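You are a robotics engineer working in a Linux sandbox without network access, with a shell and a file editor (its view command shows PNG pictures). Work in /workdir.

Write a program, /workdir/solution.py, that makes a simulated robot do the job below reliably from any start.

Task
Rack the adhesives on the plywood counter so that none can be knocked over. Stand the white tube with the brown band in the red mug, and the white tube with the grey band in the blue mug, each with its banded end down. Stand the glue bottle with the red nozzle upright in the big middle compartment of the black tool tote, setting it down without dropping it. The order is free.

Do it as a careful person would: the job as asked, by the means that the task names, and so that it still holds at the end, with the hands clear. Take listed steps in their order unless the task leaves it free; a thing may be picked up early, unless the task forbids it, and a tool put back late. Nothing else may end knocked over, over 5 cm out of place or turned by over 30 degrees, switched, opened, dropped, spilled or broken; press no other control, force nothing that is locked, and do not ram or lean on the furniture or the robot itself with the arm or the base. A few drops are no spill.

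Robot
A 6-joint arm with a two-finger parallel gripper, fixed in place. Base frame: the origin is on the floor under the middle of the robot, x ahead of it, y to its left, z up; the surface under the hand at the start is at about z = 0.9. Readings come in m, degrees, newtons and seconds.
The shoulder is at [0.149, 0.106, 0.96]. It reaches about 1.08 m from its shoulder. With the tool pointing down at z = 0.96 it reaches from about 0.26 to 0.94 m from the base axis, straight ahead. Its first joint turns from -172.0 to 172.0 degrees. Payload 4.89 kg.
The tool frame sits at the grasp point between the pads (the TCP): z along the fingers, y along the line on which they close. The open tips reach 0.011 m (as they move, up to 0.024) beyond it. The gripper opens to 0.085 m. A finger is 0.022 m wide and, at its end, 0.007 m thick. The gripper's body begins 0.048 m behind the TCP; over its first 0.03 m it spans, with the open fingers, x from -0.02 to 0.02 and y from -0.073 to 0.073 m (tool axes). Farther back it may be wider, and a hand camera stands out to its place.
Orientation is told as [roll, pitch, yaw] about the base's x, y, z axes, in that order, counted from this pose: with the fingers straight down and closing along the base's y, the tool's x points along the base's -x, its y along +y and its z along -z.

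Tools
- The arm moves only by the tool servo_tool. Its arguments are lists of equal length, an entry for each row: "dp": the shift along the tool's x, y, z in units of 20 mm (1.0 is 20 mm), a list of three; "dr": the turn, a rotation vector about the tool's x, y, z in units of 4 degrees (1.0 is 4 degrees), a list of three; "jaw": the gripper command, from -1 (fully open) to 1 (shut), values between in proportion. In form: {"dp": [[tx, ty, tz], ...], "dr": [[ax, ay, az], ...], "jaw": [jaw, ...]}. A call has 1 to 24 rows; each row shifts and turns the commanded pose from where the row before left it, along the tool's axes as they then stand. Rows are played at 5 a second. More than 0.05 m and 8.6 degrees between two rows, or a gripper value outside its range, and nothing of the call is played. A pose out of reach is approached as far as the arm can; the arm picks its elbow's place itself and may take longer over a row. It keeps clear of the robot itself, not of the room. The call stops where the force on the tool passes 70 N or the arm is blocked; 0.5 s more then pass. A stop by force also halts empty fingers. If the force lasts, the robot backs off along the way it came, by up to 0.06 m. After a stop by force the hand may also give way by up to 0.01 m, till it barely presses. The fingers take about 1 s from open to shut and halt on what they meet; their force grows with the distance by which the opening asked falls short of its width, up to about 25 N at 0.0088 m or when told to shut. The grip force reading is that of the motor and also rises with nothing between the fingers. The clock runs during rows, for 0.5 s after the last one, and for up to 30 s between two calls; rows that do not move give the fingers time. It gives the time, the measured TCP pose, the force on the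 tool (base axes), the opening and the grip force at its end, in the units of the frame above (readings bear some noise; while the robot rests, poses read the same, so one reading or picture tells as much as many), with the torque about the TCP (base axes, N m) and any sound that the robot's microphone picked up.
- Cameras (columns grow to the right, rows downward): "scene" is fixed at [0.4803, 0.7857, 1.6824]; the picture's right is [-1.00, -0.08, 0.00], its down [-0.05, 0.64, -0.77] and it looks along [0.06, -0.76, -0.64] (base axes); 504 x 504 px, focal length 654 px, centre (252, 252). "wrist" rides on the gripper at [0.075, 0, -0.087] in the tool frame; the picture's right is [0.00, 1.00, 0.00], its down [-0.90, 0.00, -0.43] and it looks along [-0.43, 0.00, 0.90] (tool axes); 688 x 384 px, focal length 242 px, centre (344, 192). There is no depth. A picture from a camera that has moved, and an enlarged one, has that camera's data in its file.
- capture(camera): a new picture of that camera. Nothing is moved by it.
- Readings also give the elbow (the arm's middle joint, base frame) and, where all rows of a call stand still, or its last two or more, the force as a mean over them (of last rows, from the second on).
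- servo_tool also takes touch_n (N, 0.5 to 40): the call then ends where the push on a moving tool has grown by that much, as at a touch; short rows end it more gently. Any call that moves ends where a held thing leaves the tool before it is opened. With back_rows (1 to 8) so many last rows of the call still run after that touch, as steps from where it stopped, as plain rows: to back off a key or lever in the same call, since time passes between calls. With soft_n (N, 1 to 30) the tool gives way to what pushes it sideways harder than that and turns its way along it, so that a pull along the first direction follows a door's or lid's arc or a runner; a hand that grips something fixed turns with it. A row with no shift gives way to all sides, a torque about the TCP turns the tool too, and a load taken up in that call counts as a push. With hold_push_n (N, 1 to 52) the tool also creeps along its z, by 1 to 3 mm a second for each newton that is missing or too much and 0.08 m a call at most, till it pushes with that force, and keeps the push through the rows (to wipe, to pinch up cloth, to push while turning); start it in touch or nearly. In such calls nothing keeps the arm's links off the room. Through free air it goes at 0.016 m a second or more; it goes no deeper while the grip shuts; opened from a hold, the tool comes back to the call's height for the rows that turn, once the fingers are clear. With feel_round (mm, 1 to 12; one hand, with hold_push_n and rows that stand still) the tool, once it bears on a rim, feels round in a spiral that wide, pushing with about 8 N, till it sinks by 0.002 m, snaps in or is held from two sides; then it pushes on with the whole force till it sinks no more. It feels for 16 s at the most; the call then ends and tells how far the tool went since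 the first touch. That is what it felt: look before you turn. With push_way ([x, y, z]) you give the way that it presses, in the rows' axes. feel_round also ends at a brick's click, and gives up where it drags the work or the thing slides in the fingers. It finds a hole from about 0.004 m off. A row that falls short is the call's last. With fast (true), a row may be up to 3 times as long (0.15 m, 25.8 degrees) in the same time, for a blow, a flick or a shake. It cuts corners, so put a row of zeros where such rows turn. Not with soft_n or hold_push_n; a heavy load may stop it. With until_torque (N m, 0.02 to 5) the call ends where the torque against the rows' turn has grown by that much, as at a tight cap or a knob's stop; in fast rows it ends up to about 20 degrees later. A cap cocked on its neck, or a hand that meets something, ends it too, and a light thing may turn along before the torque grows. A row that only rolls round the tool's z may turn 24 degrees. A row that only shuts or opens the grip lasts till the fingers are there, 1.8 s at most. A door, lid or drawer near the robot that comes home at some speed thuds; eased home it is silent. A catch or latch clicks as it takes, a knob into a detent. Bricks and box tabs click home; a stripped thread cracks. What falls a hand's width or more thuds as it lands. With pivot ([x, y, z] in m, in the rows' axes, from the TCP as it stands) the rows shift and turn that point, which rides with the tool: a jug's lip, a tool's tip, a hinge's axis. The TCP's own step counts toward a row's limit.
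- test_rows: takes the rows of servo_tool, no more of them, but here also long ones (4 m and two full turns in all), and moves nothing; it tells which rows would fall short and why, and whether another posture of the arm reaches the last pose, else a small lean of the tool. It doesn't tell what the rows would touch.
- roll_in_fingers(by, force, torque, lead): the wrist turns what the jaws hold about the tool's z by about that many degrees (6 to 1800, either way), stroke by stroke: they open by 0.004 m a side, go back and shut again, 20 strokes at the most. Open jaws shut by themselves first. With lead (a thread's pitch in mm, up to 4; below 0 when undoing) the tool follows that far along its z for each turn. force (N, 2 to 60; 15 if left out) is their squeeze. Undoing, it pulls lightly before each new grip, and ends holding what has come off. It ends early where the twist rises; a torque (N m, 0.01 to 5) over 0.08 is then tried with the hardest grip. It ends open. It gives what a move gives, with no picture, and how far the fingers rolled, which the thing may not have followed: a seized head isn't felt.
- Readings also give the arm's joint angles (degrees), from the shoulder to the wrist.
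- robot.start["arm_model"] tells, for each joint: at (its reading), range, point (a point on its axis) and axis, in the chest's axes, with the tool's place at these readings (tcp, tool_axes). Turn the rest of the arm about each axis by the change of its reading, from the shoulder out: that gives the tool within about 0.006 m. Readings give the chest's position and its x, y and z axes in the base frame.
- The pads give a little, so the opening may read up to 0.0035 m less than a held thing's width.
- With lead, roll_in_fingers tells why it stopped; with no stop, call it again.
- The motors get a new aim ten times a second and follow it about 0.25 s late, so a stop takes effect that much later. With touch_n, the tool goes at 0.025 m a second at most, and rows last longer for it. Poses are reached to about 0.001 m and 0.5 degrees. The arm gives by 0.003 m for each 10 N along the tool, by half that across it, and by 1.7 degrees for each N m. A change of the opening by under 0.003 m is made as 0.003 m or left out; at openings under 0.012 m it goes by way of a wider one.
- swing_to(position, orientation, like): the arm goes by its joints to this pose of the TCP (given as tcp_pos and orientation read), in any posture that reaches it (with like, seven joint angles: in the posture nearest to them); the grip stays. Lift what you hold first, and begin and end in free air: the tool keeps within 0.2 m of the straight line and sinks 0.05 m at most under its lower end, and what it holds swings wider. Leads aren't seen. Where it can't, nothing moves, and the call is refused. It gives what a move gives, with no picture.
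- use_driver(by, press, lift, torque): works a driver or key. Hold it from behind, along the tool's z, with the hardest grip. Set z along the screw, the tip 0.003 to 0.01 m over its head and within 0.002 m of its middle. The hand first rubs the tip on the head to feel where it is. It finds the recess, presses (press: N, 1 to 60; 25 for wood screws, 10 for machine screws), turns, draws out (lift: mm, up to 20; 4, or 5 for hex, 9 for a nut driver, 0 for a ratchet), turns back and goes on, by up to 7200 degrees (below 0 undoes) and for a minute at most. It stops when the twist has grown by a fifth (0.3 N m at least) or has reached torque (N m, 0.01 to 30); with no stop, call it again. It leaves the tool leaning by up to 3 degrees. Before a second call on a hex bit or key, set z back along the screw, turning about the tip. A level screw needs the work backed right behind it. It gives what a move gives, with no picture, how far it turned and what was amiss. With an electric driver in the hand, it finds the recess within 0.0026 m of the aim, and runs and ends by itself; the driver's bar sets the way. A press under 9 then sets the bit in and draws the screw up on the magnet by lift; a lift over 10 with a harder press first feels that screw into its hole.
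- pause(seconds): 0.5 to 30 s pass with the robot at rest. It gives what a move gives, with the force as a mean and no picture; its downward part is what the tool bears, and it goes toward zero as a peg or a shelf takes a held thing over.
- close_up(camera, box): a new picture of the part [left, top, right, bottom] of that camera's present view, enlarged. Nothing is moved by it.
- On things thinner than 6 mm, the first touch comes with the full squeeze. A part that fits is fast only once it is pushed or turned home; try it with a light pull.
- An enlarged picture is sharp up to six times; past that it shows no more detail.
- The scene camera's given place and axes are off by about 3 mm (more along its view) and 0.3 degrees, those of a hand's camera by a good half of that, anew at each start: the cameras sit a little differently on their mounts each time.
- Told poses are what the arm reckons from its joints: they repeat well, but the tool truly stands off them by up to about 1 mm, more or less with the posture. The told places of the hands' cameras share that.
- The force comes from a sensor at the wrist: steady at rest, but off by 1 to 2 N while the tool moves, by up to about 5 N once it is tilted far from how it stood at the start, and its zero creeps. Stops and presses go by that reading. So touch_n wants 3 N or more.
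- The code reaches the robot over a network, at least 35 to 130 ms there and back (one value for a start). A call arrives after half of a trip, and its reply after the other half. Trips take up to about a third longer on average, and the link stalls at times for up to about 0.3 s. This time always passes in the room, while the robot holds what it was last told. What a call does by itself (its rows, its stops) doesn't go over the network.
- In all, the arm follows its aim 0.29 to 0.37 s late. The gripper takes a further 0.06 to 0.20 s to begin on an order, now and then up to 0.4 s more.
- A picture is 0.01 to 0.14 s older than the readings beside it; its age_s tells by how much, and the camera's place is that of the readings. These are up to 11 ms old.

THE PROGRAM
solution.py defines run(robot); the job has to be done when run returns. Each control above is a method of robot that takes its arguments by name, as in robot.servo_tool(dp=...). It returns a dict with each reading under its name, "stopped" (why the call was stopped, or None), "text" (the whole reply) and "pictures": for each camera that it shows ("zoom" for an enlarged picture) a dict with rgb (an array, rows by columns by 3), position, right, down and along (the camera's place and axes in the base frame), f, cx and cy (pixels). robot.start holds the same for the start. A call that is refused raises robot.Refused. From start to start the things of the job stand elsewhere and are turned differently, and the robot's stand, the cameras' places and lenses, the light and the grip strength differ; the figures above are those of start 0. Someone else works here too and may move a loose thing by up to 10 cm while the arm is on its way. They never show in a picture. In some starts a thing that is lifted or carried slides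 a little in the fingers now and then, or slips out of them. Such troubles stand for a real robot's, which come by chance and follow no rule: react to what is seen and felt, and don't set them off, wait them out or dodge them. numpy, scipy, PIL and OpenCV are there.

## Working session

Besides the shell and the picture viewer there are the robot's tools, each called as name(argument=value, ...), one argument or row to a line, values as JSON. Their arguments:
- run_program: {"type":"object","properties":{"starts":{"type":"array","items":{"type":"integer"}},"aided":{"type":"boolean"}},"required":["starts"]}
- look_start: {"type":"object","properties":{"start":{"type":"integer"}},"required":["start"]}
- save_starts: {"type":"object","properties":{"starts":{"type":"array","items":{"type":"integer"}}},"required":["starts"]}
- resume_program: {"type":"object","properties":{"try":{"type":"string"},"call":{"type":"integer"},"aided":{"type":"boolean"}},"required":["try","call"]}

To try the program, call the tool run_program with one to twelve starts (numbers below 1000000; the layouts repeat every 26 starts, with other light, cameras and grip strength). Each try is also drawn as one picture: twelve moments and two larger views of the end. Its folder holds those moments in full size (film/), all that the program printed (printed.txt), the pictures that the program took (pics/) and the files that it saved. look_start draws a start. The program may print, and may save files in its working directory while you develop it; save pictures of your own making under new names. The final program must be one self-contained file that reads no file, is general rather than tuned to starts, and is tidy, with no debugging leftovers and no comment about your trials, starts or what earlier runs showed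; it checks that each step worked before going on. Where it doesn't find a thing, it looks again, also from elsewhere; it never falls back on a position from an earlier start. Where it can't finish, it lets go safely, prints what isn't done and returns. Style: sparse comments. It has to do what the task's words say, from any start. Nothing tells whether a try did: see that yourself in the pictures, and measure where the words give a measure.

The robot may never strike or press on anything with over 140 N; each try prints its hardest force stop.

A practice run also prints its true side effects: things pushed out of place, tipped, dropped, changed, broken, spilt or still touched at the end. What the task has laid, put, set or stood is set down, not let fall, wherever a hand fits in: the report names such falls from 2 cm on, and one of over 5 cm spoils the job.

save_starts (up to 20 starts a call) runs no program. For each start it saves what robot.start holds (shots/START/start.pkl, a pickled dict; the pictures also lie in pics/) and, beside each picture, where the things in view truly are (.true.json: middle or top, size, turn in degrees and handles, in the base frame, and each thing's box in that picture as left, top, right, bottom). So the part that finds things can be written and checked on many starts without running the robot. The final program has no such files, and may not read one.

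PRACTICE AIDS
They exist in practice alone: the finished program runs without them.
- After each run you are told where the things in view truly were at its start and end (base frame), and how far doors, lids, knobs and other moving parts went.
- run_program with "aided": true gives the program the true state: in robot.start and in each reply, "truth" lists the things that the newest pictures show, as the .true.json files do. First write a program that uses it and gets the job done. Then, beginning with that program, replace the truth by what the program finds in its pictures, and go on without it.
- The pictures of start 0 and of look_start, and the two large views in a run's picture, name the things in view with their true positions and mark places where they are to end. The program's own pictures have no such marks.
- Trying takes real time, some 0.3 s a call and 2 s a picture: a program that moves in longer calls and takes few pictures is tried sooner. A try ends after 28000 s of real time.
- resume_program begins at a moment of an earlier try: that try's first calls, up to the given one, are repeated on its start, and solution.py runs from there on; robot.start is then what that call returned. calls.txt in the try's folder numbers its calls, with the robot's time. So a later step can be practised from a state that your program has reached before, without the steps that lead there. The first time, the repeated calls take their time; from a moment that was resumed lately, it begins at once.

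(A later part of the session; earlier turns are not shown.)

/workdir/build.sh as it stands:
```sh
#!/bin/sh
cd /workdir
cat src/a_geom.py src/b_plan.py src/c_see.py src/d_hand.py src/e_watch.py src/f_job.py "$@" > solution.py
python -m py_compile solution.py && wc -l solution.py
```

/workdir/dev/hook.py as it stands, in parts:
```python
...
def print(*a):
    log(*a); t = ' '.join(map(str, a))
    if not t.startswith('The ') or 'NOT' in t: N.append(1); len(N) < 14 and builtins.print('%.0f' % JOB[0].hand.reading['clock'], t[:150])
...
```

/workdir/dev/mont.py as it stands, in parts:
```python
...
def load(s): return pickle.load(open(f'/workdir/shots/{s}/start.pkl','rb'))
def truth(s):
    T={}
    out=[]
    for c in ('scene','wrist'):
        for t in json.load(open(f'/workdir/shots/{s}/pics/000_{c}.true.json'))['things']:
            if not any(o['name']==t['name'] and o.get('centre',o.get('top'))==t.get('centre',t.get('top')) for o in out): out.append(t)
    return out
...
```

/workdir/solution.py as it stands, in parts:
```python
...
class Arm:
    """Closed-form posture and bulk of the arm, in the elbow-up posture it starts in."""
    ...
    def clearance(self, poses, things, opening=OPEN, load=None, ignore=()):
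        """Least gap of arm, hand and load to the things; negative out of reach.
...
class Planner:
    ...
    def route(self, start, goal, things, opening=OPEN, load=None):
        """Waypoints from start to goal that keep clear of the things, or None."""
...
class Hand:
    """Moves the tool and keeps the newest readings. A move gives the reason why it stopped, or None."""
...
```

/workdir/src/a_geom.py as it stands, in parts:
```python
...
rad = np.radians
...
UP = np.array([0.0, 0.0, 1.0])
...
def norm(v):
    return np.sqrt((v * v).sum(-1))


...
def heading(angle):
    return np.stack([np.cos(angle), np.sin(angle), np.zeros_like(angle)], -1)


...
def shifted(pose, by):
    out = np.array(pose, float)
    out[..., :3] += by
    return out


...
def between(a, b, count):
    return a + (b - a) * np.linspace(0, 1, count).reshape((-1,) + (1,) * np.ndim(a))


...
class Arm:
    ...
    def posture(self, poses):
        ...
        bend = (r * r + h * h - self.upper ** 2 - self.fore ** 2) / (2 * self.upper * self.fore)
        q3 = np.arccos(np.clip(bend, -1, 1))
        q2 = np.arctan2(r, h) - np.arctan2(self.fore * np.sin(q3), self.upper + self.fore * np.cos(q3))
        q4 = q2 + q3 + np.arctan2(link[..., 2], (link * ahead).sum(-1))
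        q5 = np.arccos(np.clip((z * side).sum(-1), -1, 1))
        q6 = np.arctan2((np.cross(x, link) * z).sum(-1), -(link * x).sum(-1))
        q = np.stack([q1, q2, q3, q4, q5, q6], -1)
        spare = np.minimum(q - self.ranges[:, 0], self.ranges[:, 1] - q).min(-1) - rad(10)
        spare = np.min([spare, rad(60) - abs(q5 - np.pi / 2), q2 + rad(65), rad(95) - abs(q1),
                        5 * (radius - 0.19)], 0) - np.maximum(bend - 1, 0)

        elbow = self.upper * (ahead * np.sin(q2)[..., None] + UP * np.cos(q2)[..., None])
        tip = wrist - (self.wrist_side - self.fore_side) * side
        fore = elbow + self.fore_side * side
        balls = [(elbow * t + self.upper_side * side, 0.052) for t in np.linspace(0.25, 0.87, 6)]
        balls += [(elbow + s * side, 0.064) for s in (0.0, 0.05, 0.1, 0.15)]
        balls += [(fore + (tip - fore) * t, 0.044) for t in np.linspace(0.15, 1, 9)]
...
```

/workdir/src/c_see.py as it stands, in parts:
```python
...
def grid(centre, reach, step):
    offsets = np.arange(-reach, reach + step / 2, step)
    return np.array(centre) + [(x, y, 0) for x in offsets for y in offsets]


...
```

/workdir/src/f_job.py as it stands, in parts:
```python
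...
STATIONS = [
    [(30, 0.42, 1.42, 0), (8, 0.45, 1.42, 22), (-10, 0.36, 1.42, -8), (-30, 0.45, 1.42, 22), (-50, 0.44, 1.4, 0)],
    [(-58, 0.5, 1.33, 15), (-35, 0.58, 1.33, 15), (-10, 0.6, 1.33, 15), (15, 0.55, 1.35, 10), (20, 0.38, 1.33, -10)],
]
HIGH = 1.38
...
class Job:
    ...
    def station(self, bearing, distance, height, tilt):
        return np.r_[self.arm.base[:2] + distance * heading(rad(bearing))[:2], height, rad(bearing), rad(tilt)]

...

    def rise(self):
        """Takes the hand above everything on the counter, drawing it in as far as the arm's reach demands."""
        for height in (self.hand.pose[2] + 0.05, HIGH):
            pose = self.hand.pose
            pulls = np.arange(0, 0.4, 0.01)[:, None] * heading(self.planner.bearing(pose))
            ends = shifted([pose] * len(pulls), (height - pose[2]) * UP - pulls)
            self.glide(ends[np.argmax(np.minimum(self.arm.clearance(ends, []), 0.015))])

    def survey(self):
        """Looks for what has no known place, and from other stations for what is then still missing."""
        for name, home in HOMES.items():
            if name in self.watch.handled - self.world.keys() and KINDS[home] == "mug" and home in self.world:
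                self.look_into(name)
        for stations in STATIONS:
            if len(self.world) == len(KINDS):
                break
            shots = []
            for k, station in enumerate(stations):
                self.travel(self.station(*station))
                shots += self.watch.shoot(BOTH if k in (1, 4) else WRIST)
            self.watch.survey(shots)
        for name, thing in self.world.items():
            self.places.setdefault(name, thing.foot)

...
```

```bash
cd /workdir && ./build.sh && python - <<'E'
import pickle,glob,numpy as np,sys
sys.path.insert(0,'.')
import solution as M
np.set_printoptions(precision=3,suppress=True,linewidth=160)
rows=[]
for n in sorted(int(p.split('/')[1]) for p in glob.glob('shots/*/start.pkl')):
    s=pickle.load(open(f'shots/{n}/start.pkl','rb'))
    A=M.Arm(s)
    class R: start=s
    p=M.Hand(R).pose
    rel=p[:2]-A.base[:2]
    q=s['joint angles']
    rows.append([n,*p[:3],np.degrees(np.arctan2(rel[1],rel[0])),np.hypot(*rel),A.clearance(p,[]),abs(np.array(s['orientation'])).max(),q[3],q[5],s['chest position'][2],s['grip_width']])
rows=np.array(rows); print(len(rows)); print(rows.min(0)); print(rows.max(0))
print('far'); print(rows[np.argsort(rows[:,5])][-6:])
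print('bearing'); print(rows[np.argsort(rows[:,4])][[*range(6),*range(-4,0)]])
print('tight'); print(rows[np.argsort(rows[:,6])][:6])
print('low'); print(rows[np.argsort(rows[:,3])][:6])
E
```

```text
1571 solution.py
202
[  0.      0.058  -0.651   1.186 -90.273   0.328  -0.024   0.     31.1    89.8     0.96    0.085]
[2159.       0.559    0.335    1.315   48.135    0.745    0.101    0.2     97.1     90.1      0.96     0.085]
far
[[2096.       0.469   -0.316    1.256  -37.661    0.517    0.062    0.1     69.9     90.       0.96     0.085]
 [2117.       0.398   -0.394    1.271  -49.363    0.519    0.056    0.      66.6     90.       0.96     0.085]
 [2110.       0.352   -0.436    1.186  -56.195    0.525    0.055    0.1     81.2     90.       0.96     0.085]
 [  30.       0.347   -0.439    1.247  -56.816    0.525    0.047    0.      70.4     90.       0.96     0.085]
 [2020.       0.383   -0.521    1.186  -58.171    0.613    0.045    0.1     66.5     90.1      0.96     0.085]
 [ 543.       0.422   -0.651    1.186  -60.944    0.745    0.101    0.      31.1     90.       0.96     0.085]]
bearing
[[2093.       0.058   -0.44     1.187  -90.273    0.44    -0.024    0.1     92.2     90.       0.96     0.085]
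 [2067.       0.118   -0.485    1.186  -83.192    0.488   -0.008    0.      86.4     90.       0.96     0.085]
 [2119.       0.169   -0.443    1.252  -76.186    0.456   -0.008    0.      79.      90.       0.96     0.085]
 [ 545.       0.206   -0.329    1.293  -66.149    0.36    -0.006    0.1     81.2     90.       0.96     0.085]
 [2122.       0.269   -0.391    1.256  -61.822    0.443    0.021    0.2     79.9     89.9      0.96     0.085]
 [ 543.       0.422   -0.651    1.186  -60.944    0.745    0.101    0.      31.1     90.       0.96     0.085]
 [  14.       0.422    0.335    1.216   42.822    0.493    0.061    0.1     80.7     89.9      0.96     0.085]
 [  37.       0.306    0.239    1.3     44.161    0.343    0.036    0.1     81.3     89.9      0.96     0.085]
 [   9.       0.354    0.315    1.27    46.917    0.431    0.033    0.      78.6     90.       0.96     0.085]
 [2152.       0.348    0.322    1.235   48.135    0.432    0.028    0.      84.9     90.       0.96     0.085]]
tight
[[2093.       0.058   -0.44     1.187  -90.273    0.44    -0.024    0.1     92.2     90.       0.96     0.085]
 [2067.       0.118   -0.485    1.186  -83.192    0.488   -0.008    0.      86.4     90.       0.96     0.085]
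 [2119.       0.169   -0.443    1.252  -76.186    0.456   -0.008    0.      79.      90.       0.96     0.085]
 [ 545.       0.206   -0.329    1.293  -66.149    0.36    -0.006    0.1     81.2     90.       0.96     0.085]
 [2122.       0.269   -0.391    1.256  -61.822    0.443    0.021    0.2     79.9     89.9      0.96     0.085]
 [2152.       0.348    0.322    1.235   48.135    0.432    0.028    0.      84.9     90.       0.96     0.085]]
low
[[2103.       0.356   -0.415    1.186  -54.505    0.51     0.056    0.1     83.4     90.1      0.96     0.085]
 [2020.       0.383   -0.521    1.186  -58.171    0.613    0.045    0.1     66.5     90.1      0.96     0.085]
 [ 543.       0.422   -0.651    1.186  -60.944    0.745    0.101    0.      31.1     90.       0.96     0.085]
 [2067.       0.118   -0.485    1.186  -83.192    0.488   -0.008    0.      86.4     90.       0.96     0.085]
 [2110.       0.352   -0.436    1.186  -56.195    0.525    0.055    0.1     81.2     90.       0.96     0.085]
 [2093.       0.058   -0.44     1.187  -90.273    0.44    -0.024    0.1     92.2     90.       0.96     0.085]]
```

```bash
cd /workdir && python - <<'E'
import pickle,numpy as np,cv2
rows=[]
for n in (2093,2067,2119):
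    d=pickle.load(open(f'shots/{n}/start.pkl','rb'))
    a=cv2.resize(d['pictures']['scene']['rgb'],(384,384)); b=d['pictures']['wrist']['rgb']
    rows.append(np.hstack([a,b])); print(n,d['joint angles'])
cv2.imwrite('dev/a.png',np.vstack(rows)[...,::-1])
E
```

```text
2093 [-108.0, -9.4, 0.0, 92.2, 82.9, 90.0, -108.0]
2067 [-99.1, -2.7, 0.0, 86.4, 83.6, 90.0, -99.1]
2119 [-93.3, -5.4, 0.0, 79.0, 73.6, 90.0, -93.3]
```

View /workdir/dev/a.png

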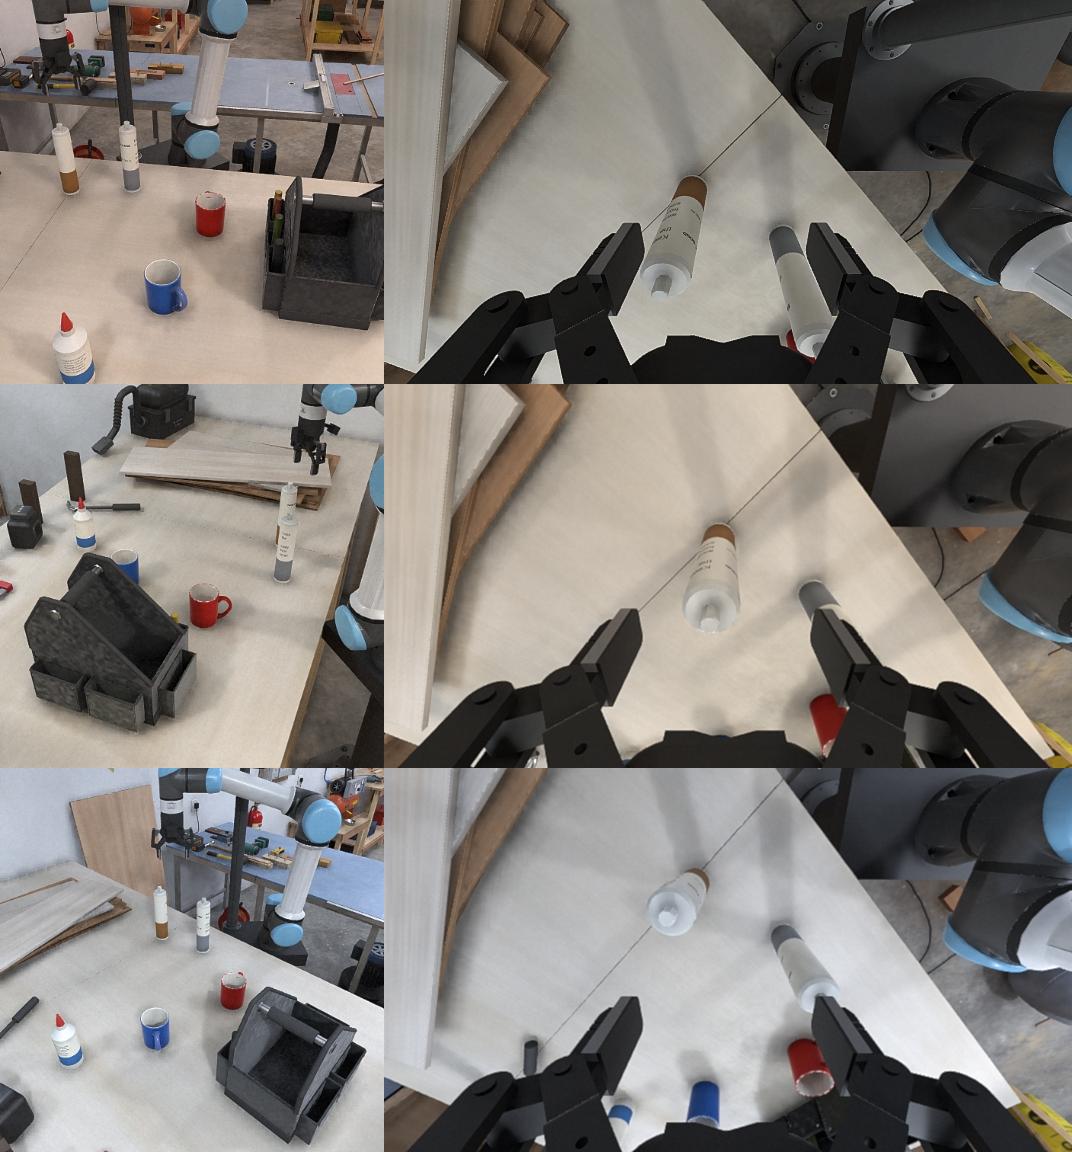

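```bash
cd /workdir && python - <<'E'
import pickle,glob,numpy as np,sys,json
sys.path.insert(0,'dev')
from mont import truth,load
from collections import defaultdict
G=defaultdict(lambda: defaultdict(list))
for n in sorted(int(p.split('/')[1]) for p in glob.glob('shots/*/start.pkl')):
    T=truth(n)
    pos={t['name']:np.round(t.get('centre',t.get('top'))[:2],2).tolist() for t in T if t['name'] in('panel bond cartridge','glue bottle','silicone cartridge')}
    key=pos.get('panel bond cartridge')
    G[n%26][tuple(key) if key else None].append(n)
for l in sorted(G): print(l,dict(G[l]))
for n in (13,39,2015,2041,2067,2093,2119,2145):
    print(n,[(t['name'][:6],np.round(t.get('centre',t.get('top'))[:2],3).tolist(),t.get('turn_deg',t.get('yaw_deg'))) for t in truth(n) if t['name'][:3] in('pan','glu','sil','mug','too')])
print(truth(2093)[0])
E
```

```text
0 {(0.51, -0.1): [0, 26, 2002, 2028, 2054, 2080, 2106, 2132, 2158]}
1 {(0.52, -0.18): [1, 27, 2003, 2029, 2055, 2081, 2107, 2133, 2159]}
2 {(0.34, -0.22): [2, 28, 2004, 2030, 2056, 2082, 2108, 2134]}
3 {(0.69, -0.08): [3, 29, 2005, 2031, 2057, 2083, 2109, 2135]}
4 {(0.63, -0.04): [4, 30, 2006, 2032, 2058, 2084, 2110, 2136]}
5 {(0.47, -0.25): [5, 31, 2007, 2033, 2059, 2085, 2111, 2137]}
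6 {(0.62, -0.18): [6, 32, 2008, 2034, 2060, 2086, 2112, 2138]}
7 {(0.47, -0.34): [7, 33, 2009, 2035, 2061, 2087, 2113, 2139]}
8 {(0.49, -0.13): [8, 34, 2010, 2036, 2062, 2088, 2114, 2140]}
9 {(0.62, -0.34): [9, 35, 2011, 2037, 2063, 2089, 2115, 2141]}
10 {(0.4, 0.05): [10, 36, 2012, 2038, 2064, 2090, 2116, 2142]}
11 {(0.39, -0.16): [11, 37, 2013, 2039, 2065, 2091, 2117, 2143]}
12 {(0.53, -0.11): [12, 38, 2014, 2040, 2066, 2092, 2118, 2144]}
13 {(0.15, -0.5): [13, 39, 2015, 2041, 2067, 2093, 2119, 2145]}
14 {(0.66, -0.17): [14, 2016, 2042, 2068, 2094, 2120, 2146]}
15 {(0.48, -0.11): [15, 2017, 2043, 2069, 2095, 2121, 2147]}
16 {(0.61, -0.53): [16, 2018, 2044, 2070, 2096, 2122, 2148]}
17 {(0.57, -0.28): [17, 2019, 2045, 2071, 2097, 2123, 2149]}
18 {(0.31, -0.32): [18, 2020, 2046, 2072, 2098, 2124, 2150]}
19 {(0.51, -0.17): [19, 2021, 2047, 2073, 2099, 2125, 2151]}
20 {(0.47, -0.1): [20, 2022, 2048, 2074, 2100, 2126, 2152]}
21 {(0.66, -0.34): [21, 2023, 2049, 2075, 2101, 2127, 2153]}
22 {(0.49, -0.39): [22, 2024, 2050, 2076, 2102, 2128, 2154]}
23 {(0.69, -0.24): [23, 543, 2025, 2051, 2077, 2103, 2129, 2155]}
24 {(0.39, -0.07): [24, 2000, 2026, 2052, 2078, 2104, 2130, 2156]}
25 {(0.44, -0.4): [25, 545, 2001, 2027, 2053, 2079, 2105, 2131, 2157]}
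13 [('panel ', [0.154, -0.498], None), ('mug', [0.528, -0.253], None), ('silico', [0.251, -0.339], None), ('mug', [0.707, -0.501], None), ('glue b', [0.753, -0.733], None), ('tool t', [0.802, -0.125], None)]
39 [('panel ', [0.154, -0.498], None), ('mug', [0.528, -0.253], None), ('silico', [0.251, -0.339], None), ('mug', [0.707, -0.501], None), ('glue b', [0.753, -0.733], None), ('tool t', [0.802, -0.125], None), ('tool t', [0.816, -0.139], None)]
2015 [('panel ', [0.154, -0.498], None), ('mug', [0.528, -0.253], None), ('silico', [0.251, -0.339], None), ('mug', [0.707, -0.501], None), ('glue b', [0.753, -0.733], None), ('tool t', [0.802, -0.125], None)]
2041 [('panel ', [0.154, -0.498], None), ('mug', [0.528, -0.253], None), ('silico', [0.251, -0.339], None), ('mug', [0.707, -0.501], None), ('glue b', [0.753, -0.733], None), ('tool t', [0.802, -0.125], None)]
2067 [('panel ', [0.154, -0.498], None), ('mug', [0.528, -0.253], None), ('silico', [0.251, -0.339], None), ('mug', [0.707, -0.501], None), ('glue b', [0.753, -0.733], None)]
2093 [('panel ', [0.154, -0.498], None), ('mug', [0.528, -0.253], None), ('silico', [0.251, -0.339], None), ('mug', [0.707, -0.501], None), ('glue b', [0.753, -0.733], None), ('tool t', [0.802, -0.125], None)]
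2119 [('panel ', [0.154, -0.498], None), ('mug', [0.528, -0.253], None), ('silico', [0.251, -0.339], None), ('mug', [0.707, -0.501], None), ('glue b', [0.753, -0.733], None), ('tool t', [0.802, -0.125], None)]
2145 [('panel ', [0.154, -0.498], None), ('mug', [0.528, -0.253], None), ('silico', [0.251, -0.339], None), ('mug', [0.707, -0.501], None), ('glue b', [0.753, -0.733], None), ('tool t', [0.802, -0.125], None)]
{'name': 'panel bond cartridge', 'centre': [0.154, -0.498, 1.014], 'size': [0.048, 0.048, 0.228], 'yaw': -166.0, 'tilt': 0, 'foot_top_z': [0.9, 1.128], 'box': [68, 161, 104, 256]}
```

```bash
cd /workdir && grep -n "def grid" -A6 src/c_see.py && python - <<'E'
p='src/f_job.py'
s=open(p).read()
a=s.index('    def rise(self):'); b=s.index('    def survey(self):')
s=s[:a]+'''    def rise(self):
        """Takes the hand above everything on the counter, as straight up as the arm's reach and the mast allow."""
        pose = self.hand.pose
        aside = grid(np.zeros(3), 0.3, 0.02)
        ends = shifted([pose] * len(aside), aside + (HIGH - pose[2]) * UP)
        tight = np.maximum(0.03 - self.arm.clearance(between(ends, pose, 10), []), 0).mean(0)
        self.glide(ends[np.argmin(norm(aside) + 50 * tight)], 0.02)

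'''+s[b:]
open(p,'w').write(s)
p='src/a_geom.py'
s=open(p).read()
s=s.replace('rad(95) - abs(q1)','rad(115) - abs(q1)')
open(p,'w').write(s)
E
./build.sh; cat > dev/rise_test.py <<'E'
import pickle,glob,numpy as np,sys,time
sys.path.insert(0,'/workdir')
import solution as M
np.set_printoptions(precision=3,suppress=True,linewidth=160)
s=pickle.load(open('/workdir/shots/0/start.pkl','rb'))
class H:
    width=0.085
    def glide(self,g,step=0.03): self.path.append(g); self.pose=g
def trial(p):
    J=M.Job.__new__(M.Job); J.arm=M.Arm(s); J.planner=M.Planner(J.arm); J.hand=H(); J.hand.pose=p; J.hand.path=[p]; J.load=None
    if p[2]<M.HIGH-0.05: J.rise()
    way=J.planner.route(J.hand.pose,J.station(*M.STATIONS[0][0]),[])
    if way is None: return None
    path=np.array(J.hand.path+list(way))
    P=np.concatenate([M.between(a,b,15) for a,b in zip(path,path[1:])])
    c=J.arm.clearance(P,[])
    return np.r_[c[0], c[1:15].min(), c[15:].min(), np.array(way)[:,2].min(), (J.hand.pose-p)[:3]]
R=[]; t0=time.time()
for f in glob.glob('/workdir/shots/*/start.pkl'):
    t=pickle.load(open(f,'rb')); R.append(trial(np.r_[t['tcp_pos'],0,0]))
    if R[-1] is None or abs(R[-1][4:6]).max()>0.011 or R[-1][2]<0.025: print(f.split('/')[3],np.array(t['tcp_pos']),R[-1])
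R=np.array(R); print(R.min(0),R.max(0),(time.time()-t0)/len(R))
A=M.Arm(s)
for b in (-100,-90,-75,-60,-40,0,40,60,75,90):
    for r in (0.33,0.4,0.5,0.6,0.72,0.8):
        for z in (1.186,1.25,1.315):
            p=np.r_[A.base[:2]+r*M.heading(np.radians(b))[:2],z,0,0]
            c=A.clearance(p,[])
            if c<-0.01: continue
            t=trial(p)
            if t is None or t[1]<min(0.015,c) or t[2]<0.02 or t[3]<1.33: print(b,r,z,t)
E
python dev/rise_test.py
```

```text
177:def grid(centre, reach, step):
178-    offsets = np.arange(-reach, reach + step / 2, step)
179-    return np.array(centre) + [(x, y, 0) for x in offsets for y in offsets]
180-
181-
182-def strength(score, weight):
183-    return score * (1 - 0.4 / (1 + weight))
1571 solution.py
2020 [ 0.383 -0.521  1.186] [ 0.045  0.045  0.065  1.42  -0.02   0.02   0.194]
2141 [ 0.313 -0.356  1.26 ] [0.034 0.032 0.034 1.367 0.02  0.    0.12 ]
2119 [ 0.169 -0.443  1.252] [-0.008 -0.004  0.062  1.42   0.3    0.04   0.128]
543 [ 0.422 -0.651  1.186] [ 0.101  0.065  0.061  1.42  -0.08   0.14   0.194]
2093 [ 0.058 -0.44   1.187] [-0.023 -0.019  0.065  1.42   0.3   -0.06   0.193]
2122 [ 0.269 -0.391  1.256] [0.021 0.022 0.049 1.42  0.12  0.    0.124]
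2067 [ 0.118 -0.485  1.186] [0.    0.001 0.055 1.42  0.3   0.02  0.194]
545 [ 0.206 -0.329  1.293] [-0.006  0.002  0.064  1.42   0.3    0.06   0.087]
[-0.023 -0.019  0.029  1.367 -0.08  -0.06   0.065] [0.101 0.075 0.081 1.42  0.3   0.14  0.194] 0.19081120915932231
-90 0.72 1.25 [ 0.    -0.008  0.062  1.399  0.3    0.22   0.13 ]
```

run_program(
  starts=[545,2093,2067,2119,2122,543,2152],
)

```text
start 545: the program ran to its end; ended at 212 s after 128 calls; force stops 0; side effects: none; picture: runs/036_start545/film.png
truly, at the start (base frame, m): panel bond cartridge middle [0.435, -0.4, 1.014], turned 172.0 degrees; mug middle [0.639, -0.047, 0.947], turned -157.0 degrees; silicone cartridge middle [0.672, -0.215, 1.014], turned -131.0 degrees; mug middle [0.87, 0.003, 0.947], turned 161.0 degrees; glue bottle middle [0.869, -0.168, 0.992], turned -157.0 degrees; tool tote top [0.705, 0.279, 0.908], turned 0.0 degrees
truly, at the end (base frame, m): panel bond cartridge middle [0.654, -0.039, 1.021], turned -145.0 degrees; mug middle [0.639, -0.047, 0.947], turned -157.0 degrees; silicone cartridge middle [0.885, -0.003, 1.021], turned -112.0 degrees; mug middle [0.87, 0.003, 0.947], turned 161.0 degrees; glue bottle middle [0.656, 0.277, 1.0], turned -145.0 degrees; tool tote top [0.705, 0.279, 0.908], turned 0.0 degrees
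The brown tube is in the red mug.
The grey tube is in the blue mug.
The glue bottle is in the tote.

start 2093: the program ran to its end; ended at 204 s after 137 calls; force stops 0; side effects: none; picture: runs/036_start2093/film.png
truly, at the start (base frame, m): panel bond cartridge middle [0.154, -0.498, 1.014], turned -166.0 degrees; mug middle [0.528, -0.253, 0.947], turned 150.0 degrees; silicone cartridge middle [0.251, -0.339, 1.014], turned 27.0 degrees; mug middle [0.707, -0.501, 0.947], turned 6.0 degrees; glue bottle middle [0.753, -0.733, 0.992], turned -42.0 degrees; tool tote top [0.802, -0.125, 0.908], turned -45.0 degrees
truly, at the end (base frame, m): panel bond cartridge middle [0.544, -0.263, 1.021], turned -84.0 degrees; mug middle [0.528, -0.253, 0.947], turned 150.0 degrees; silicone cartridge middle [0.688, -0.503, 1.021], turned 59.0 degrees; mug middle [0.707, -0.501, 0.947], turned 6.0 degrees; glue bottle middle [0.765, -0.09, 1.0], turned -40.0 degrees; tool tote top [0.802, -0.125, 0.908], turned -45.0 degrees
The brown tube is in the red mug.
The grey tube is in the blue mug.
The glue bottle is in the tote.

start 2067: the program ran to its end; ended at 217 s after 136 calls; force stops 0; side effects: none; picture: runs/036_start2067/film.png
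truly, at the start (base frame, m): panel bond cartridge middle [0.154, -0.498, 1.014], turned -166.0 degrees; mug middle [0.528, -0.253, 0.947], turned 150.0 degrees; silicone cartridge middle [0.251, -0.339, 1.014], turned 27.0 degrees; mug middle [0.707, -0.501, 0.947], turned 6.0 degrees; glue bottle middle [0.753, -0.733, 0.992], turned -42.0 degrees
truly, at the end (base frame, m): panel bond cartridge middle [0.544, -0.261, 1.021], turned -85.0 degrees; mug middle [0.528, -0.253, 0.947], turned 150.0 degrees; silicone cartridge middle [0.687, -0.502, 1.021], turned 59.0 degrees; mug middle [0.707, -0.501, 0.947], turned 6.0 degrees; glue bottle middle [0.769, -0.092, 1.0], turned -41.0 degrees
The brown tube is in the red mug.
The grey tube is in the blue mug.
The glue bottle is in the tote.

start 2119: the program ran to its end; ended at 216 s after 141 calls; force stops 0; side effects: none; picture: runs/036_start2119/film.png
truly, at the start (base frame, m): panel bond cartridge middle [0.154, -0.498, 1.014], turned -166.0 degrees; mug middle [0.528, -0.253, 0.947], turned 150.0 degrees; silicone cartridge middle [0.251, -0.339, 1.014], turned 27.0 degrees; mug middle [0.707, -0.501, 0.947], turned 6.0 degrees; glue bottle middle [0.753, -0.733, 0.992], turned -42.0 degrees; tool tote top [0.802, -0.125, 0.908], turned -45.0 degrees
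truly, at the end (base frame, m): panel bond cartridge middle [0.545, -0.263, 1.021], turned -84.0 degrees; mug middle [0.528, -0.253, 0.947], turned 150.0 degrees; silicone cartridge middle [0.687, -0.502, 1.021], turned 59.0 degrees; mug middle [0.707, -0.501, 0.947], turned 6.0 degrees; glue bottle middle [0.768, -0.091, 1.0], turned -41.0 degrees; tool tote top [0.802, -0.125, 0.908], turned -45.0 degrees
The brown tube is in the red mug.
The grey tube is in the blue mug.
The glue bottle is in the tote.

start 2122: the program ran to its end; ended at 208 s after 138 calls; force stops 0; side effects: none; picture: runs/036_start2122/film.png
truly, at the start (base frame, m): panel bond cartridge middle [0.613, -0.527, 1.014], turned -145.0 degrees; mug middle [0.54, 0.025, 0.947], turned 22.0 degrees; silicone cartridge middle [0.561, -0.215, 1.014], turned 7.0 degrees; mug middle [0.963, -0.067, 0.947], turned -35.0 degrees; glue bottle middle [1.035, -0.205, 0.992], turned -30.0 degrees
truly, at the end (base frame, m): panel bond cartridge middle [0.523, 0.018, 1.021], turned -99.0 degrees; mug middle [0.54, 0.025, 0.947], turned 22.0 degrees; silicone cartridge middle [0.947, -0.056, 1.021], turned 27.0 degrees; mug middle [0.963, -0.067, 0.947], turned -35.0 degrees; glue bottle middle [0.758, 0.23, 1.0], turned -18.0 degrees
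The brown tube is in the red mug.
The grey tube is in the blue mug.
The glue bottle is in the tote.

start 543: the program ran to its end; ended at 210 s after 134 calls; force stops 0; side effects: none; picture: runs/036_start543/film.png
truly, at the start (base frame, m): panel bond cartridge middle [0.687, -0.241, 1.014], turned 26.0 degrees; mug middle [0.579, -0.231, 0.947], turned 6.0 degrees; silicone cartridge middle [0.586, -0.372, 1.014], turned 9.0 degrees; mug middle [0.618, -0.031, 0.947], turned 69.0 degrees; glue bottle middle [0.732, 0.049, 0.992], turned -4.0 degrees
truly, at the end (base frame, m): panel bond cartridge middle [0.563, -0.234, 1.021], turned 22.0 degrees; mug middle [0.579, -0.231, 0.947], turned 6.0 degrees; silicone cartridge middle [0.612, -0.048, 1.021], turned 38.0 degrees; mug middle [0.618, -0.031, 0.947], turned 69.0 degrees; glue bottle middle [0.607, 0.276, 1.0], turned -18.0 degrees; tool tote top [0.655, 0.279, 0.908], turned 0.0 degrees
The brown tube is in the red mug.
The grey tube is in the blue mug.
The glue bottle is in the tote.

start 2152: the program ran to its end; ended at 192 s after 132 calls; force stops 0; side effects: none; picture: runs/036_start2152/film.png
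truly, at the start (base frame, m): panel bond cartridge middle [0.472, -0.104, 1.014], turned 160.0 degrees; mug middle [0.577, 0.08, 0.947], turned -124.0 degrees; silicone cartridge middle [0.42, -0.019, 1.014], turned -43.0 degrees; mug middle [0.696, -0.007, 0.947], turned 91.0 degrees; glue bottle middle [1.117, 0.006, 0.992], turned 84.0 degrees; tool tote top [0.655, 0.379, 0.908], turned 0.0 degrees; nut driver middle [0.58, 0.269, 0.983], turned 0.0 degrees; nut driver middle [0.62, 0.269, 0.987], turned 0.0 degrees; nut driver middle [0.7, 0.269, 0.991], turned 0.0 degrees; tool tote middle [0.675, 0.379, 1.042], turned 0.0 degrees
truly, at the end (base frame, m): panel bond cartridge middle [0.587, 0.095, 1.021], turned -177.0 degrees; mug middle [0.577, 0.08, 0.947], turned -124.0 degrees; silicone cartridge middle [0.696, -0.026, 1.021], turned -41.0 degrees; mug middle [0.696, -0.007, 0.947], turned 91.0 degrees; glue bottle middle [0.61, 0.375, 1.0], turned 62.0 degrees; tool tote top [0.655, 0.379, 0.908], turned 0.0 degrees
truly, parts that move: first clamp pad slides from 0 (shut) to 12 (open) mm: 0 at the start, 0 to 0 on the way, 0 at the end; first clamp jaw slides from 0 (shut) to 70 (open) mm: 0 at the start, 0 to 0 on the way, 0 at the end
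The brown tube is in the red mug.
The grey tube is in the blue mug.
The glue bottle is in the tote.
```

```bash
cd /workdir && cp solution.py dev/final_v4.py && python - <<'E'
import numpy as np
r=np.random.default_rng(5)
n=[int(r.integers(200,38000))*26+l for l in list(r.permutation(26))+list(r.permutation(26))+list(r.permutation(26))]
for k in range(0,78,12): print(n[k:k+12])
E
cat dev/ends.py
```

```text
[np.int64(290776), np.int64(502875), np.int64(956006), np.int64(237331), np.int64(760051), np.int64(19480), np.int64(313611), np.int64(922357), np.int64(861469), np.int64(89545), np.int64(833739), np.int64(835608)]
[np.int64(450674), np.int64(366747), np.int64(968732), np.int64(939850), np.int64(670752), np.int64(397770), np.int64(211811), np.int64(925532), np.int64(269373), np.int64(551772), np.int64(668231), np.int64(241223)]
[np.int64(314952), np.int64(733858), np.int64(199233), np.int64(667984), np.int64(933536), np.int64(677637), np.int64(640253), np.int64(461032), np.int64(956445), np.int64(223285), np.int64(354902), np.int64(635119)]
[np.int64(648722), np.int64(110427), np.int64(164662), np.int64(685524), np.int64(831448), np.int64(629654), np.int64(922643), np.int64(375247), np.int64(329248), np.int64(789995), np.int64(45591), np.int64(195903)]
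[np.int64(194782), np.int64(388948), np.int64(159404), np.int64(789387), np.int64(837179), np.int64(379110), np.int64(34019), np.int64(706193), np.int64(111093), np.int64(607186), np.int64(173330), np.int64(929995)]
[np.int64(671103), np.int64(979823), np.int64(611542), np.int64(716407), np.int64(374698), np.int64(800140), np.int64(116213), np.int64(155451), np.int64(359278), np.int64(705828), np.int64(482335), np.int64(838240)]
[np.int64(930490), np.int64(399541), np.int64(421868), np.int64(548936), np.int64(639568), np.int64(476439)]
import sys,glob,cv2,numpy as np
T=[]
for d in sorted(sum((glob.glob('/workdir/runs/'+p) for p in sys.argv[1:]),[])):
    im=cv2.imread(sorted(glob.glob(d+'/pics/*scene.png'))[-1]); im=cv2.resize(im,(330,330),interpolation=cv2.INTER_AREA)
    cv2.putText(im,d.split('start')[-1],(4,18),0,.6,(0,255,255),2); T.append(im)
while len(T)%4: T.append(0*T[0])
cv2.imwrite('/workdir/dev/a.png',np.vstack([np.hstack(T[k:k+4]) for k in range(0,len(T),4)]))
```

run_program(
  starts=[290776,502875,956006,237331,760051,19480,313611,922357,861469,89545,833739,835608],
)

```text
start 290776: the program ran to its end; ended at 188 s after 135 calls; force stops 0; side effects: none; picture: runs/037_start290776/film.png
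truly, at the start (base frame, m): panel bond cartridge middle [0.307, -0.318, 1.014], turned -107.0 degrees; mug middle [0.344, -0.047, 0.947], turned 74.0 degrees; silicone cartridge middle [0.573, -0.316, 1.014], turned 147.0 degrees; mug middle [0.827, -0.218, 0.947], turned -161.0 degrees; glue bottle middle [1.002, -0.113, 0.992], turned -176.0 degrees
truly, at the end (base frame, m): panel bond cartridge middle [0.338, -0.066, 1.021], turned -68.0 degrees; mug middle [0.344, -0.047, 0.947], turned 74.0 degrees; silicone cartridge middle [0.843, -0.212, 1.021], turned 163.0 degrees; mug middle [0.827, -0.218, 0.947], turned -161.0 degrees; glue bottle middle [0.605, 0.276, 1.0], turned -169.0 degrees; tool tote top [0.655, 0.279, 0.908], turned 0.0 degrees
truly, parts that move: first clamp pad slides from 0 (shut) to 12 (open) mm: 0 at the start, 0 to 0 on the way, 0 at the end; first clamp jaw slides from 0 (shut) to 70 (open) mm: 0 at the start, 0 to 0 on the way, 0 at the end
The brown tube is in the red mug.
The grey tube is in the blue mug.
The glue bottle is in the tote.

start 502875: the program ran to its end; ended at 209 s after 132 calls; force stops 0; side effects: none; picture: runs/037_start502875/film.png
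truly, at the start (base frame, m): panel bond cartridge middle [0.622, -0.336, 1.014], turned 2.0 degrees; mug middle [0.446, 0.237, 0.947], turned -170.0 degrees; silicone cartridge middle [0.754, 0.001, 1.014], turned -20.0 degrees; mug middle [0.886, -0.131, 0.947], turned -145.0 degrees; glue bottle middle [1.032, -0.115, 0.992], turned -109.0 degrees
truly, at the end (base frame, m): panel bond cartridge middle [0.461, 0.241, 1.021], turned 64.0 degrees; mug middle [0.446, 0.237, 0.947], turned -170.0 degrees; silicone cartridge middle [0.899, -0.12, 1.021], turned -29.0 degrees; mug middle [0.886, -0.131, 0.947], turned -145.0 degrees; glue bottle middle [0.706, 0.381, 1.0], turned -143.0 degrees
The brown tube is in the red mug.
The grey tube is in the blue mug.
The glue bottle is in the tote.

start 956006: the program ran to its end; ended at 195 s after 136 calls; force stops 0; side effects: none; picture: runs/037_start956006/film.png
truly, at the start (base frame, m): panel bond cartridge middle [0.526, -0.111, 1.014], turned 22.0 degrees; mug middle [0.624, 0.131, 0.947], turned 1.0 degrees; silicone cartridge middle [0.63, -0.28, 1.014], turned -78.0 degrees; mug middle [0.778, -0.067, 0.947], turned -4.0 degrees; glue bottle middle [0.947, -0.216, 0.992], turned 100.0 degrees; tool tote top [0.755, 0.379, 0.908], turned 0.0 degrees
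truly, at the end (base frame, m): panel bond cartridge middle [0.606, 0.134, 1.021], turned 48.0 degrees; mug middle [0.624, 0.131, 0.947], turned 1.0 degrees; silicone cartridge middle [0.762, -0.065, 1.021], turned -58.0 degrees; mug middle [0.778, -0.067, 0.947], turned -4.0 degrees; glue bottle middle [0.707, 0.38, 1.0], turned 104.0 degrees
The brown tube is in the red mug.
The grey tube is in the blue mug.
The glue bottle is in the tote.

start 237331: the program ran to its end; ended at 206 s after 137 calls; force stops 0; side effects: none; picture: runs/037_start237331/film.png
truly, at the start (base frame, m): panel bond cartridge middle [0.694, -0.079, 1.014], turned -47.0 degrees; mug middle [0.362, -0.14, 0.947], turned 87.0 degrees; silicone cartridge middle [0.489, -0.18, 1.014], turned -45.0 degrees; mug middle [0.876, 0.075, 0.947], turned -25.0 degrees; glue bottle middle [1.124, 0.035, 0.992], turned -131.0 degrees; tool tote top [0.705, 0.329, 0.908], turned 0.0 degrees; nut driver middle [0.63, 0.219, 0.983], turned 0.0 degrees; nut driver middle [0.67, 0.219, 0.987], turned 0.0 degrees; nut driver middle [0.75, 0.219, 0.991], turned 0.0 degrees
truly, at the end (base frame, m): panel bond cartridge middle [0.361, -0.158, 1.021], turned -68.0 degrees; mug middle [0.362, -0.14, 0.947], turned 87.0 degrees; silicone cartridge middle [0.859, 0.084, 1.021], turned 4.0 degrees; mug middle [0.876, 0.075, 0.947], turned -25.0 degrees; glue bottle middle [0.654, 0.327, 1.0], turned -142.0 degrees; tool tote top [0.705, 0.329, 0.908], turned 0.0 degrees
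truly, parts that move: first clamp jaw slides from 0 (shut) to 70 (open) mm: 0 at the start, 0 to 0 on the way, 0 at the end; first clamp pad slides from 0 (shut) to 12 (open) mm: 0 at the start, 0 to 0 on the way, 0 at the end; first clamp handle turns from 0 (shut) to 1080 (open) degrees: 0 at the start, 0 to 0 on the way, 0 at the end
The brown tube is in the red mug.
The grey tube is in the blue mug.
The glue bottle is in the tote.

start 760051: the program ran to its end; ended at 190 s after 132 calls; force stops 0; side effects: none; picture: runs/037_start760051/film.png
truly, at the start (base frame, m): panel bond cartridge middle [0.509, -0.171, 1.014], turned -178.0 degrees; mug middle [0.357, -0.208, 0.947], turned -96.0 degrees; silicone cartridge middle [0.688, -0.39, 1.014], turned 110.0 degrees; mug middle [0.769, 0.046, 0.947], turned -57.0 degrees; glue bottle middle [1.03, -0.153, 0.992], turned 149.0 degrees
truly, at the end (base frame, m): panel bond cartridge middle [0.36, -0.19, 1.021], turned 169.0 degrees; mug middle [0.357, -0.208, 0.947], turned -96.0 degrees; silicone cartridge middle [0.758, 0.06, 1.021], turned 147.0 degrees; mug middle [0.769, 0.046, 0.947], turned -57.0 degrees; glue bottle middle [0.654, 0.325, 1.0], turned 159.0 degrees; tool tote top [0.705, 0.329, 0.908], turned 0.0 degrees
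The brown tube is in the red mug.
The grey tube is in the blue mug.
The glue bottle is in the tote.

start 19480: the program ran to its end; ended at 202 s after 133 calls; force stops 0; side effects: none; picture: runs/037_start19480/film.png
truly, at the start (base frame, m): panel bond cartridge middle [0.622, -0.183, 1.014], turned -88.0 degrees; mug middle [0.517, -0.011, 0.947], turned -85.0 degrees; silicone cartridge middle [0.988, -0.12, 1.014], turned -84.0 degrees; mug middle [0.804, 0.002, 0.947], turned 159.0 degrees; glue bottle middle [0.991, -0.05, 0.992], turned 3.0 degrees
truly, at the end (base frame, m): panel bond cartridge middle [0.517, 0.01, 1.021], turned -69.0 degrees; mug middle [0.517, -0.011, 0.947], turned -85.0 degrees; silicone cartridge middle [0.821, -0.003, 1.021], turned -77.0 degrees; mug middle [0.804, 0.002, 0.947], turned 159.0 degrees; glue bottle middle [0.763, 0.282, 1.0], turned 64.0 degrees
The brown tube is in the red mug.
The grey tube is in the blue mug.
The glue bottle is in the tote.

start 313611: the program ran to its end; ended at 201 s after 133 calls; force stops 0; side effects: none; picture: runs/037_start313611/film.png
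truly, at the start (base frame, m): panel bond cartridge middle [0.435, -0.4, 1.014], turned 172.0 degrees; mug middle [0.639, -0.047, 0.947], turned -157.0 degrees; silicone cartridge middle [0.672, -0.215, 1.014], turned -131.0 degrees; mug middle [0.87, 0.003, 0.947], turned 161.0 degrees; glue bottle middle [0.869, -0.168, 0.992], turned -157.0 degrees; tool tote top [0.705, 0.279, 0.908], turned 0.0 degrees; nut driver middle [0.63, 0.169, 0.983], turned 0.0 degrees; nut driver middle [0.67, 0.169, 0.987], turned 0.0 degrees; nut driver middle [0.75, 0.169, 0.991], turned 0.0 degrees; tool tote middle [0.725, 0.279, 1.042], turned 0.0 degrees
truly, at the end (base frame, m): panel bond cartridge middle [0.654, -0.04, 1.021], turned -145.0 degrees; mug middle [0.639, -0.047, 0.947], turned -157.0 degrees; silicone cartridge middle [0.885, -0.001, 1.021], turned -112.0 degrees; mug middle [0.87, 0.003, 0.947], turned 161.0 degrees; glue bottle middle [0.657, 0.278, 1.0], turned -146.0 degrees; tool tote top [0.705, 0.279, 0.908], turned 0.0 degrees
The brown tube is in the red mug.
The grey tube is in the blue mug.
The glue bottle is in the tote.

start 922357: the program ran to its end; ended at 200 s after 140 calls; force stops 0; side effects: none; picture: runs/037_start922357/film.png
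truly, at the start (base frame, m): panel bond cartridge middle [0.466, -0.341, 1.014], turned -154.0 degrees; mug middle [0.486, 0.152, 0.947], turned 60.0 degrees; silicone cartridge middle [0.753, -0.347, 1.014], turned -66.0 degrees; mug middle [0.634, -0.119, 0.947], turned 0.0 degrees; glue bottle middle [0.946, 0.1, 0.992], turned 0.0 degrees; tool tote top [0.755, 0.329, 0.908], turned 0.0 degrees
truly, at the end (base frame, m): panel bond cartridge middle [0.479, 0.139, 1.021], turned -96.0 degrees; mug middle [0.486, 0.152, 0.947], turned 60.0 degrees; silicone cartridge middle [0.618, -0.121, 1.021], turned -51.0 degrees; mug middle [0.634, -0.119, 0.947], turned 0.0 degrees; glue bottle middle [0.708, 0.331, 1.0], turned -16.0 degrees; tool tote top [0.755, 0.329, 0.908], turned 0.0 degrees
truly, parts that move: first clamp jaw slides from 0 (shut) to 70 (open) mm: 0 at the start, 0 to 0 on the way, 0 at the end; first clamp pad slides from 0 (shut) to 12 (open) mm: 0 at the start, 0 to 0 on the way, 0 at the end
The brown tube is in the red mug.
The grey tube is in the blue mug.
The glue bottle is in the tote.

start 861469: the program ran to its end; ended at 197 s after 137 calls; force stops 0; side effects: none; picture: runs/037_start861469/film.png
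truly, at the start (base frame, m): panel bond cartridge middle [0.389, -0.165, 1.014], turned -69.0 degrees; mug middle [0.354, 0.017, 0.947], turned -54.0 degrees; silicone cartridge middle [0.815, -0.194, 1.014], turned -154.0 degrees; mug middle [0.895, -0.074, 0.947], turned -16.0 degrees; glue bottle middle [0.717, -0.161, 0.992], turned -124.0 degrees
truly, at the end (base frame, m): panel bond cartridge middle [0.342, 0.032, 1.021], turned -37.0 degrees; mug middle [0.354, 0.017, 0.947], turned -54.0 degrees; silicone cartridge middle [0.877, -0.069, 1.021], turned -144.0 degrees; mug middle [0.895, -0.074, 0.947], turned -16.0 degrees; glue bottle middle [0.608, 0.376, 1.0], turned -110.0 degrees
The brown tube is in the red mug.
The grey tube is in the blue mug.
The glue bottle is in the tote.

start 89545: the program ran to its end; ended at 194 s after 133 calls; force stops 0; side effects: none; picture: runs/037_start89545/film.png
truly, at the start (base frame, m): panel bond cartridge middle [0.521, -0.184, 1.014], turned -99.0 degrees; mug middle [0.61, 0.014, 0.947], turned 174.0 degrees; silicone cartridge middle [0.649, -0.326, 1.014], turned -29.0 degrees; mug middle [0.818, 0.127, 0.947], turned -137.0 degrees; glue bottle middle [0.966, 0.167, 0.992], turned -46.0 degrees; tool tote top [0.755, 0.379, 0.908], turned 0.0 degrees; nut driver middle [0.68, 0.269, 0.983], turned 0.0 degrees; nut driver middle [0.72, 0.269, 0.987], turned 0.0 degrees
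truly, at the end (base frame, m): panel bond cartridge middle [0.629, 0.01, 1.021], turned -76.0 degrees; mug middle [0.61, 0.014, 0.947], turned 174.0 degrees; silicone cartridge middle [0.829, 0.138, 1.021], turned 9.0 degrees; mug middle [0.818, 0.127, 0.947], turned -137.0 degrees; glue bottle middle [0.707, 0.378, 1.0], turned -97.0 degrees; tool tote top [0.755, 0.379, 0.908], turned 0.0 degrees
truly, parts that move: first clamp jaw slides from 0 (shut) to 70 (open) mm: 0 at the start, 0 to 0 on the way, 0 at the end; first clamp pad slides from 0 (shut) to 12 (open) mm: 0 at the start, 0 to 0 on the way, 0 at the end
The brown tube is in the red mug.
The grey tube is in the blue mug.
The glue bottle is in the tote.

start 833739: the program ran to its end; ended at 209 s after 139 calls; force stops 0; side effects: none; picture: runs/037_start833739/film.png
truly, at the start (base frame, m): panel bond cartridge middle [0.687, -0.241, 1.014], turned 26.0 degrees; mug middle [0.579, -0.231, 0.947], turned 6.0 degrees; silicone cartridge middle [0.586, -0.372, 1.014], turned 9.0 degrees; mug middle [0.618, -0.031, 0.947], turned 69.0 degrees; glue bottle middle [0.732, 0.049, 0.992], turned -4.0 degrees
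truly, at the end (base frame, m): panel bond cartridge middle [0.561, -0.233, 1.021], turned 23.0 degrees; mug middle [0.579, -0.231, 0.947], turned 6.0 degrees; silicone cartridge middle [0.613, -0.049, 1.021], turned 39.0 degrees; mug middle [0.618, -0.031, 0.947], turned 69.0 degrees; glue bottle middle [0.608, 0.282, 1.0], turned -17.0 degrees; tool tote top [0.655, 0.279, 0.908], turned 0.0 degrees
The brown tube is in the red mug.
The grey tube is in the blue mug.
The glue bottle is in the tote.

start 835608: the program ran to its end; ended at 210 s after 135 calls; force stops 0; side effects: none; picture: runs/037_start835608/film.png
truly, at the start (base frame, m): panel bond cartridge middle [0.472, -0.104, 1.014], turned 160.0 degrees; mug middle [0.577, 0.08, 0.947], turned -124.0 degrees; silicone cartridge middle [0.42, -0.019, 1.014], turned -43.0 degrees; mug middle [0.696, -0.007, 0.947], turned 91.0 degrees; glue bottle middle [1.117, 0.006, 0.992], turned 84.0 degrees; nut driver middle [0.58, 0.269, 0.983], turned 0.0 degrees; nut driver middle [0.62, 0.269, 0.987], turned 0.0 degrees
truly, at the end (base frame, m): panel bond cartridge middle [0.587, 0.096, 1.021], turned -176.0 degrees; mug middle [0.577, 0.08, 0.947], turned -124.0 degrees; silicone cartridge middle [0.695, -0.026, 1.021], turned -42.0 degrees; mug middle [0.696, -0.007, 0.947], turned 91.0 degrees; glue bottle middle [0.608, 0.378, 1.0], turned 63.0 degrees
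truly, parts that move: first clamp pad slides from 0 (shut) to 12 (open) mm: 0 at the start, 0 to 0 on the way, 0 at the end; first clamp jaw slides from 0 (shut) to 70 (open) mm: 0 at the start, 0 to 0 on the way, 0 at the end
The brown tube is in the red mug.
The grey tube is in the blue mug.
The glue bottle is in the tote.
```

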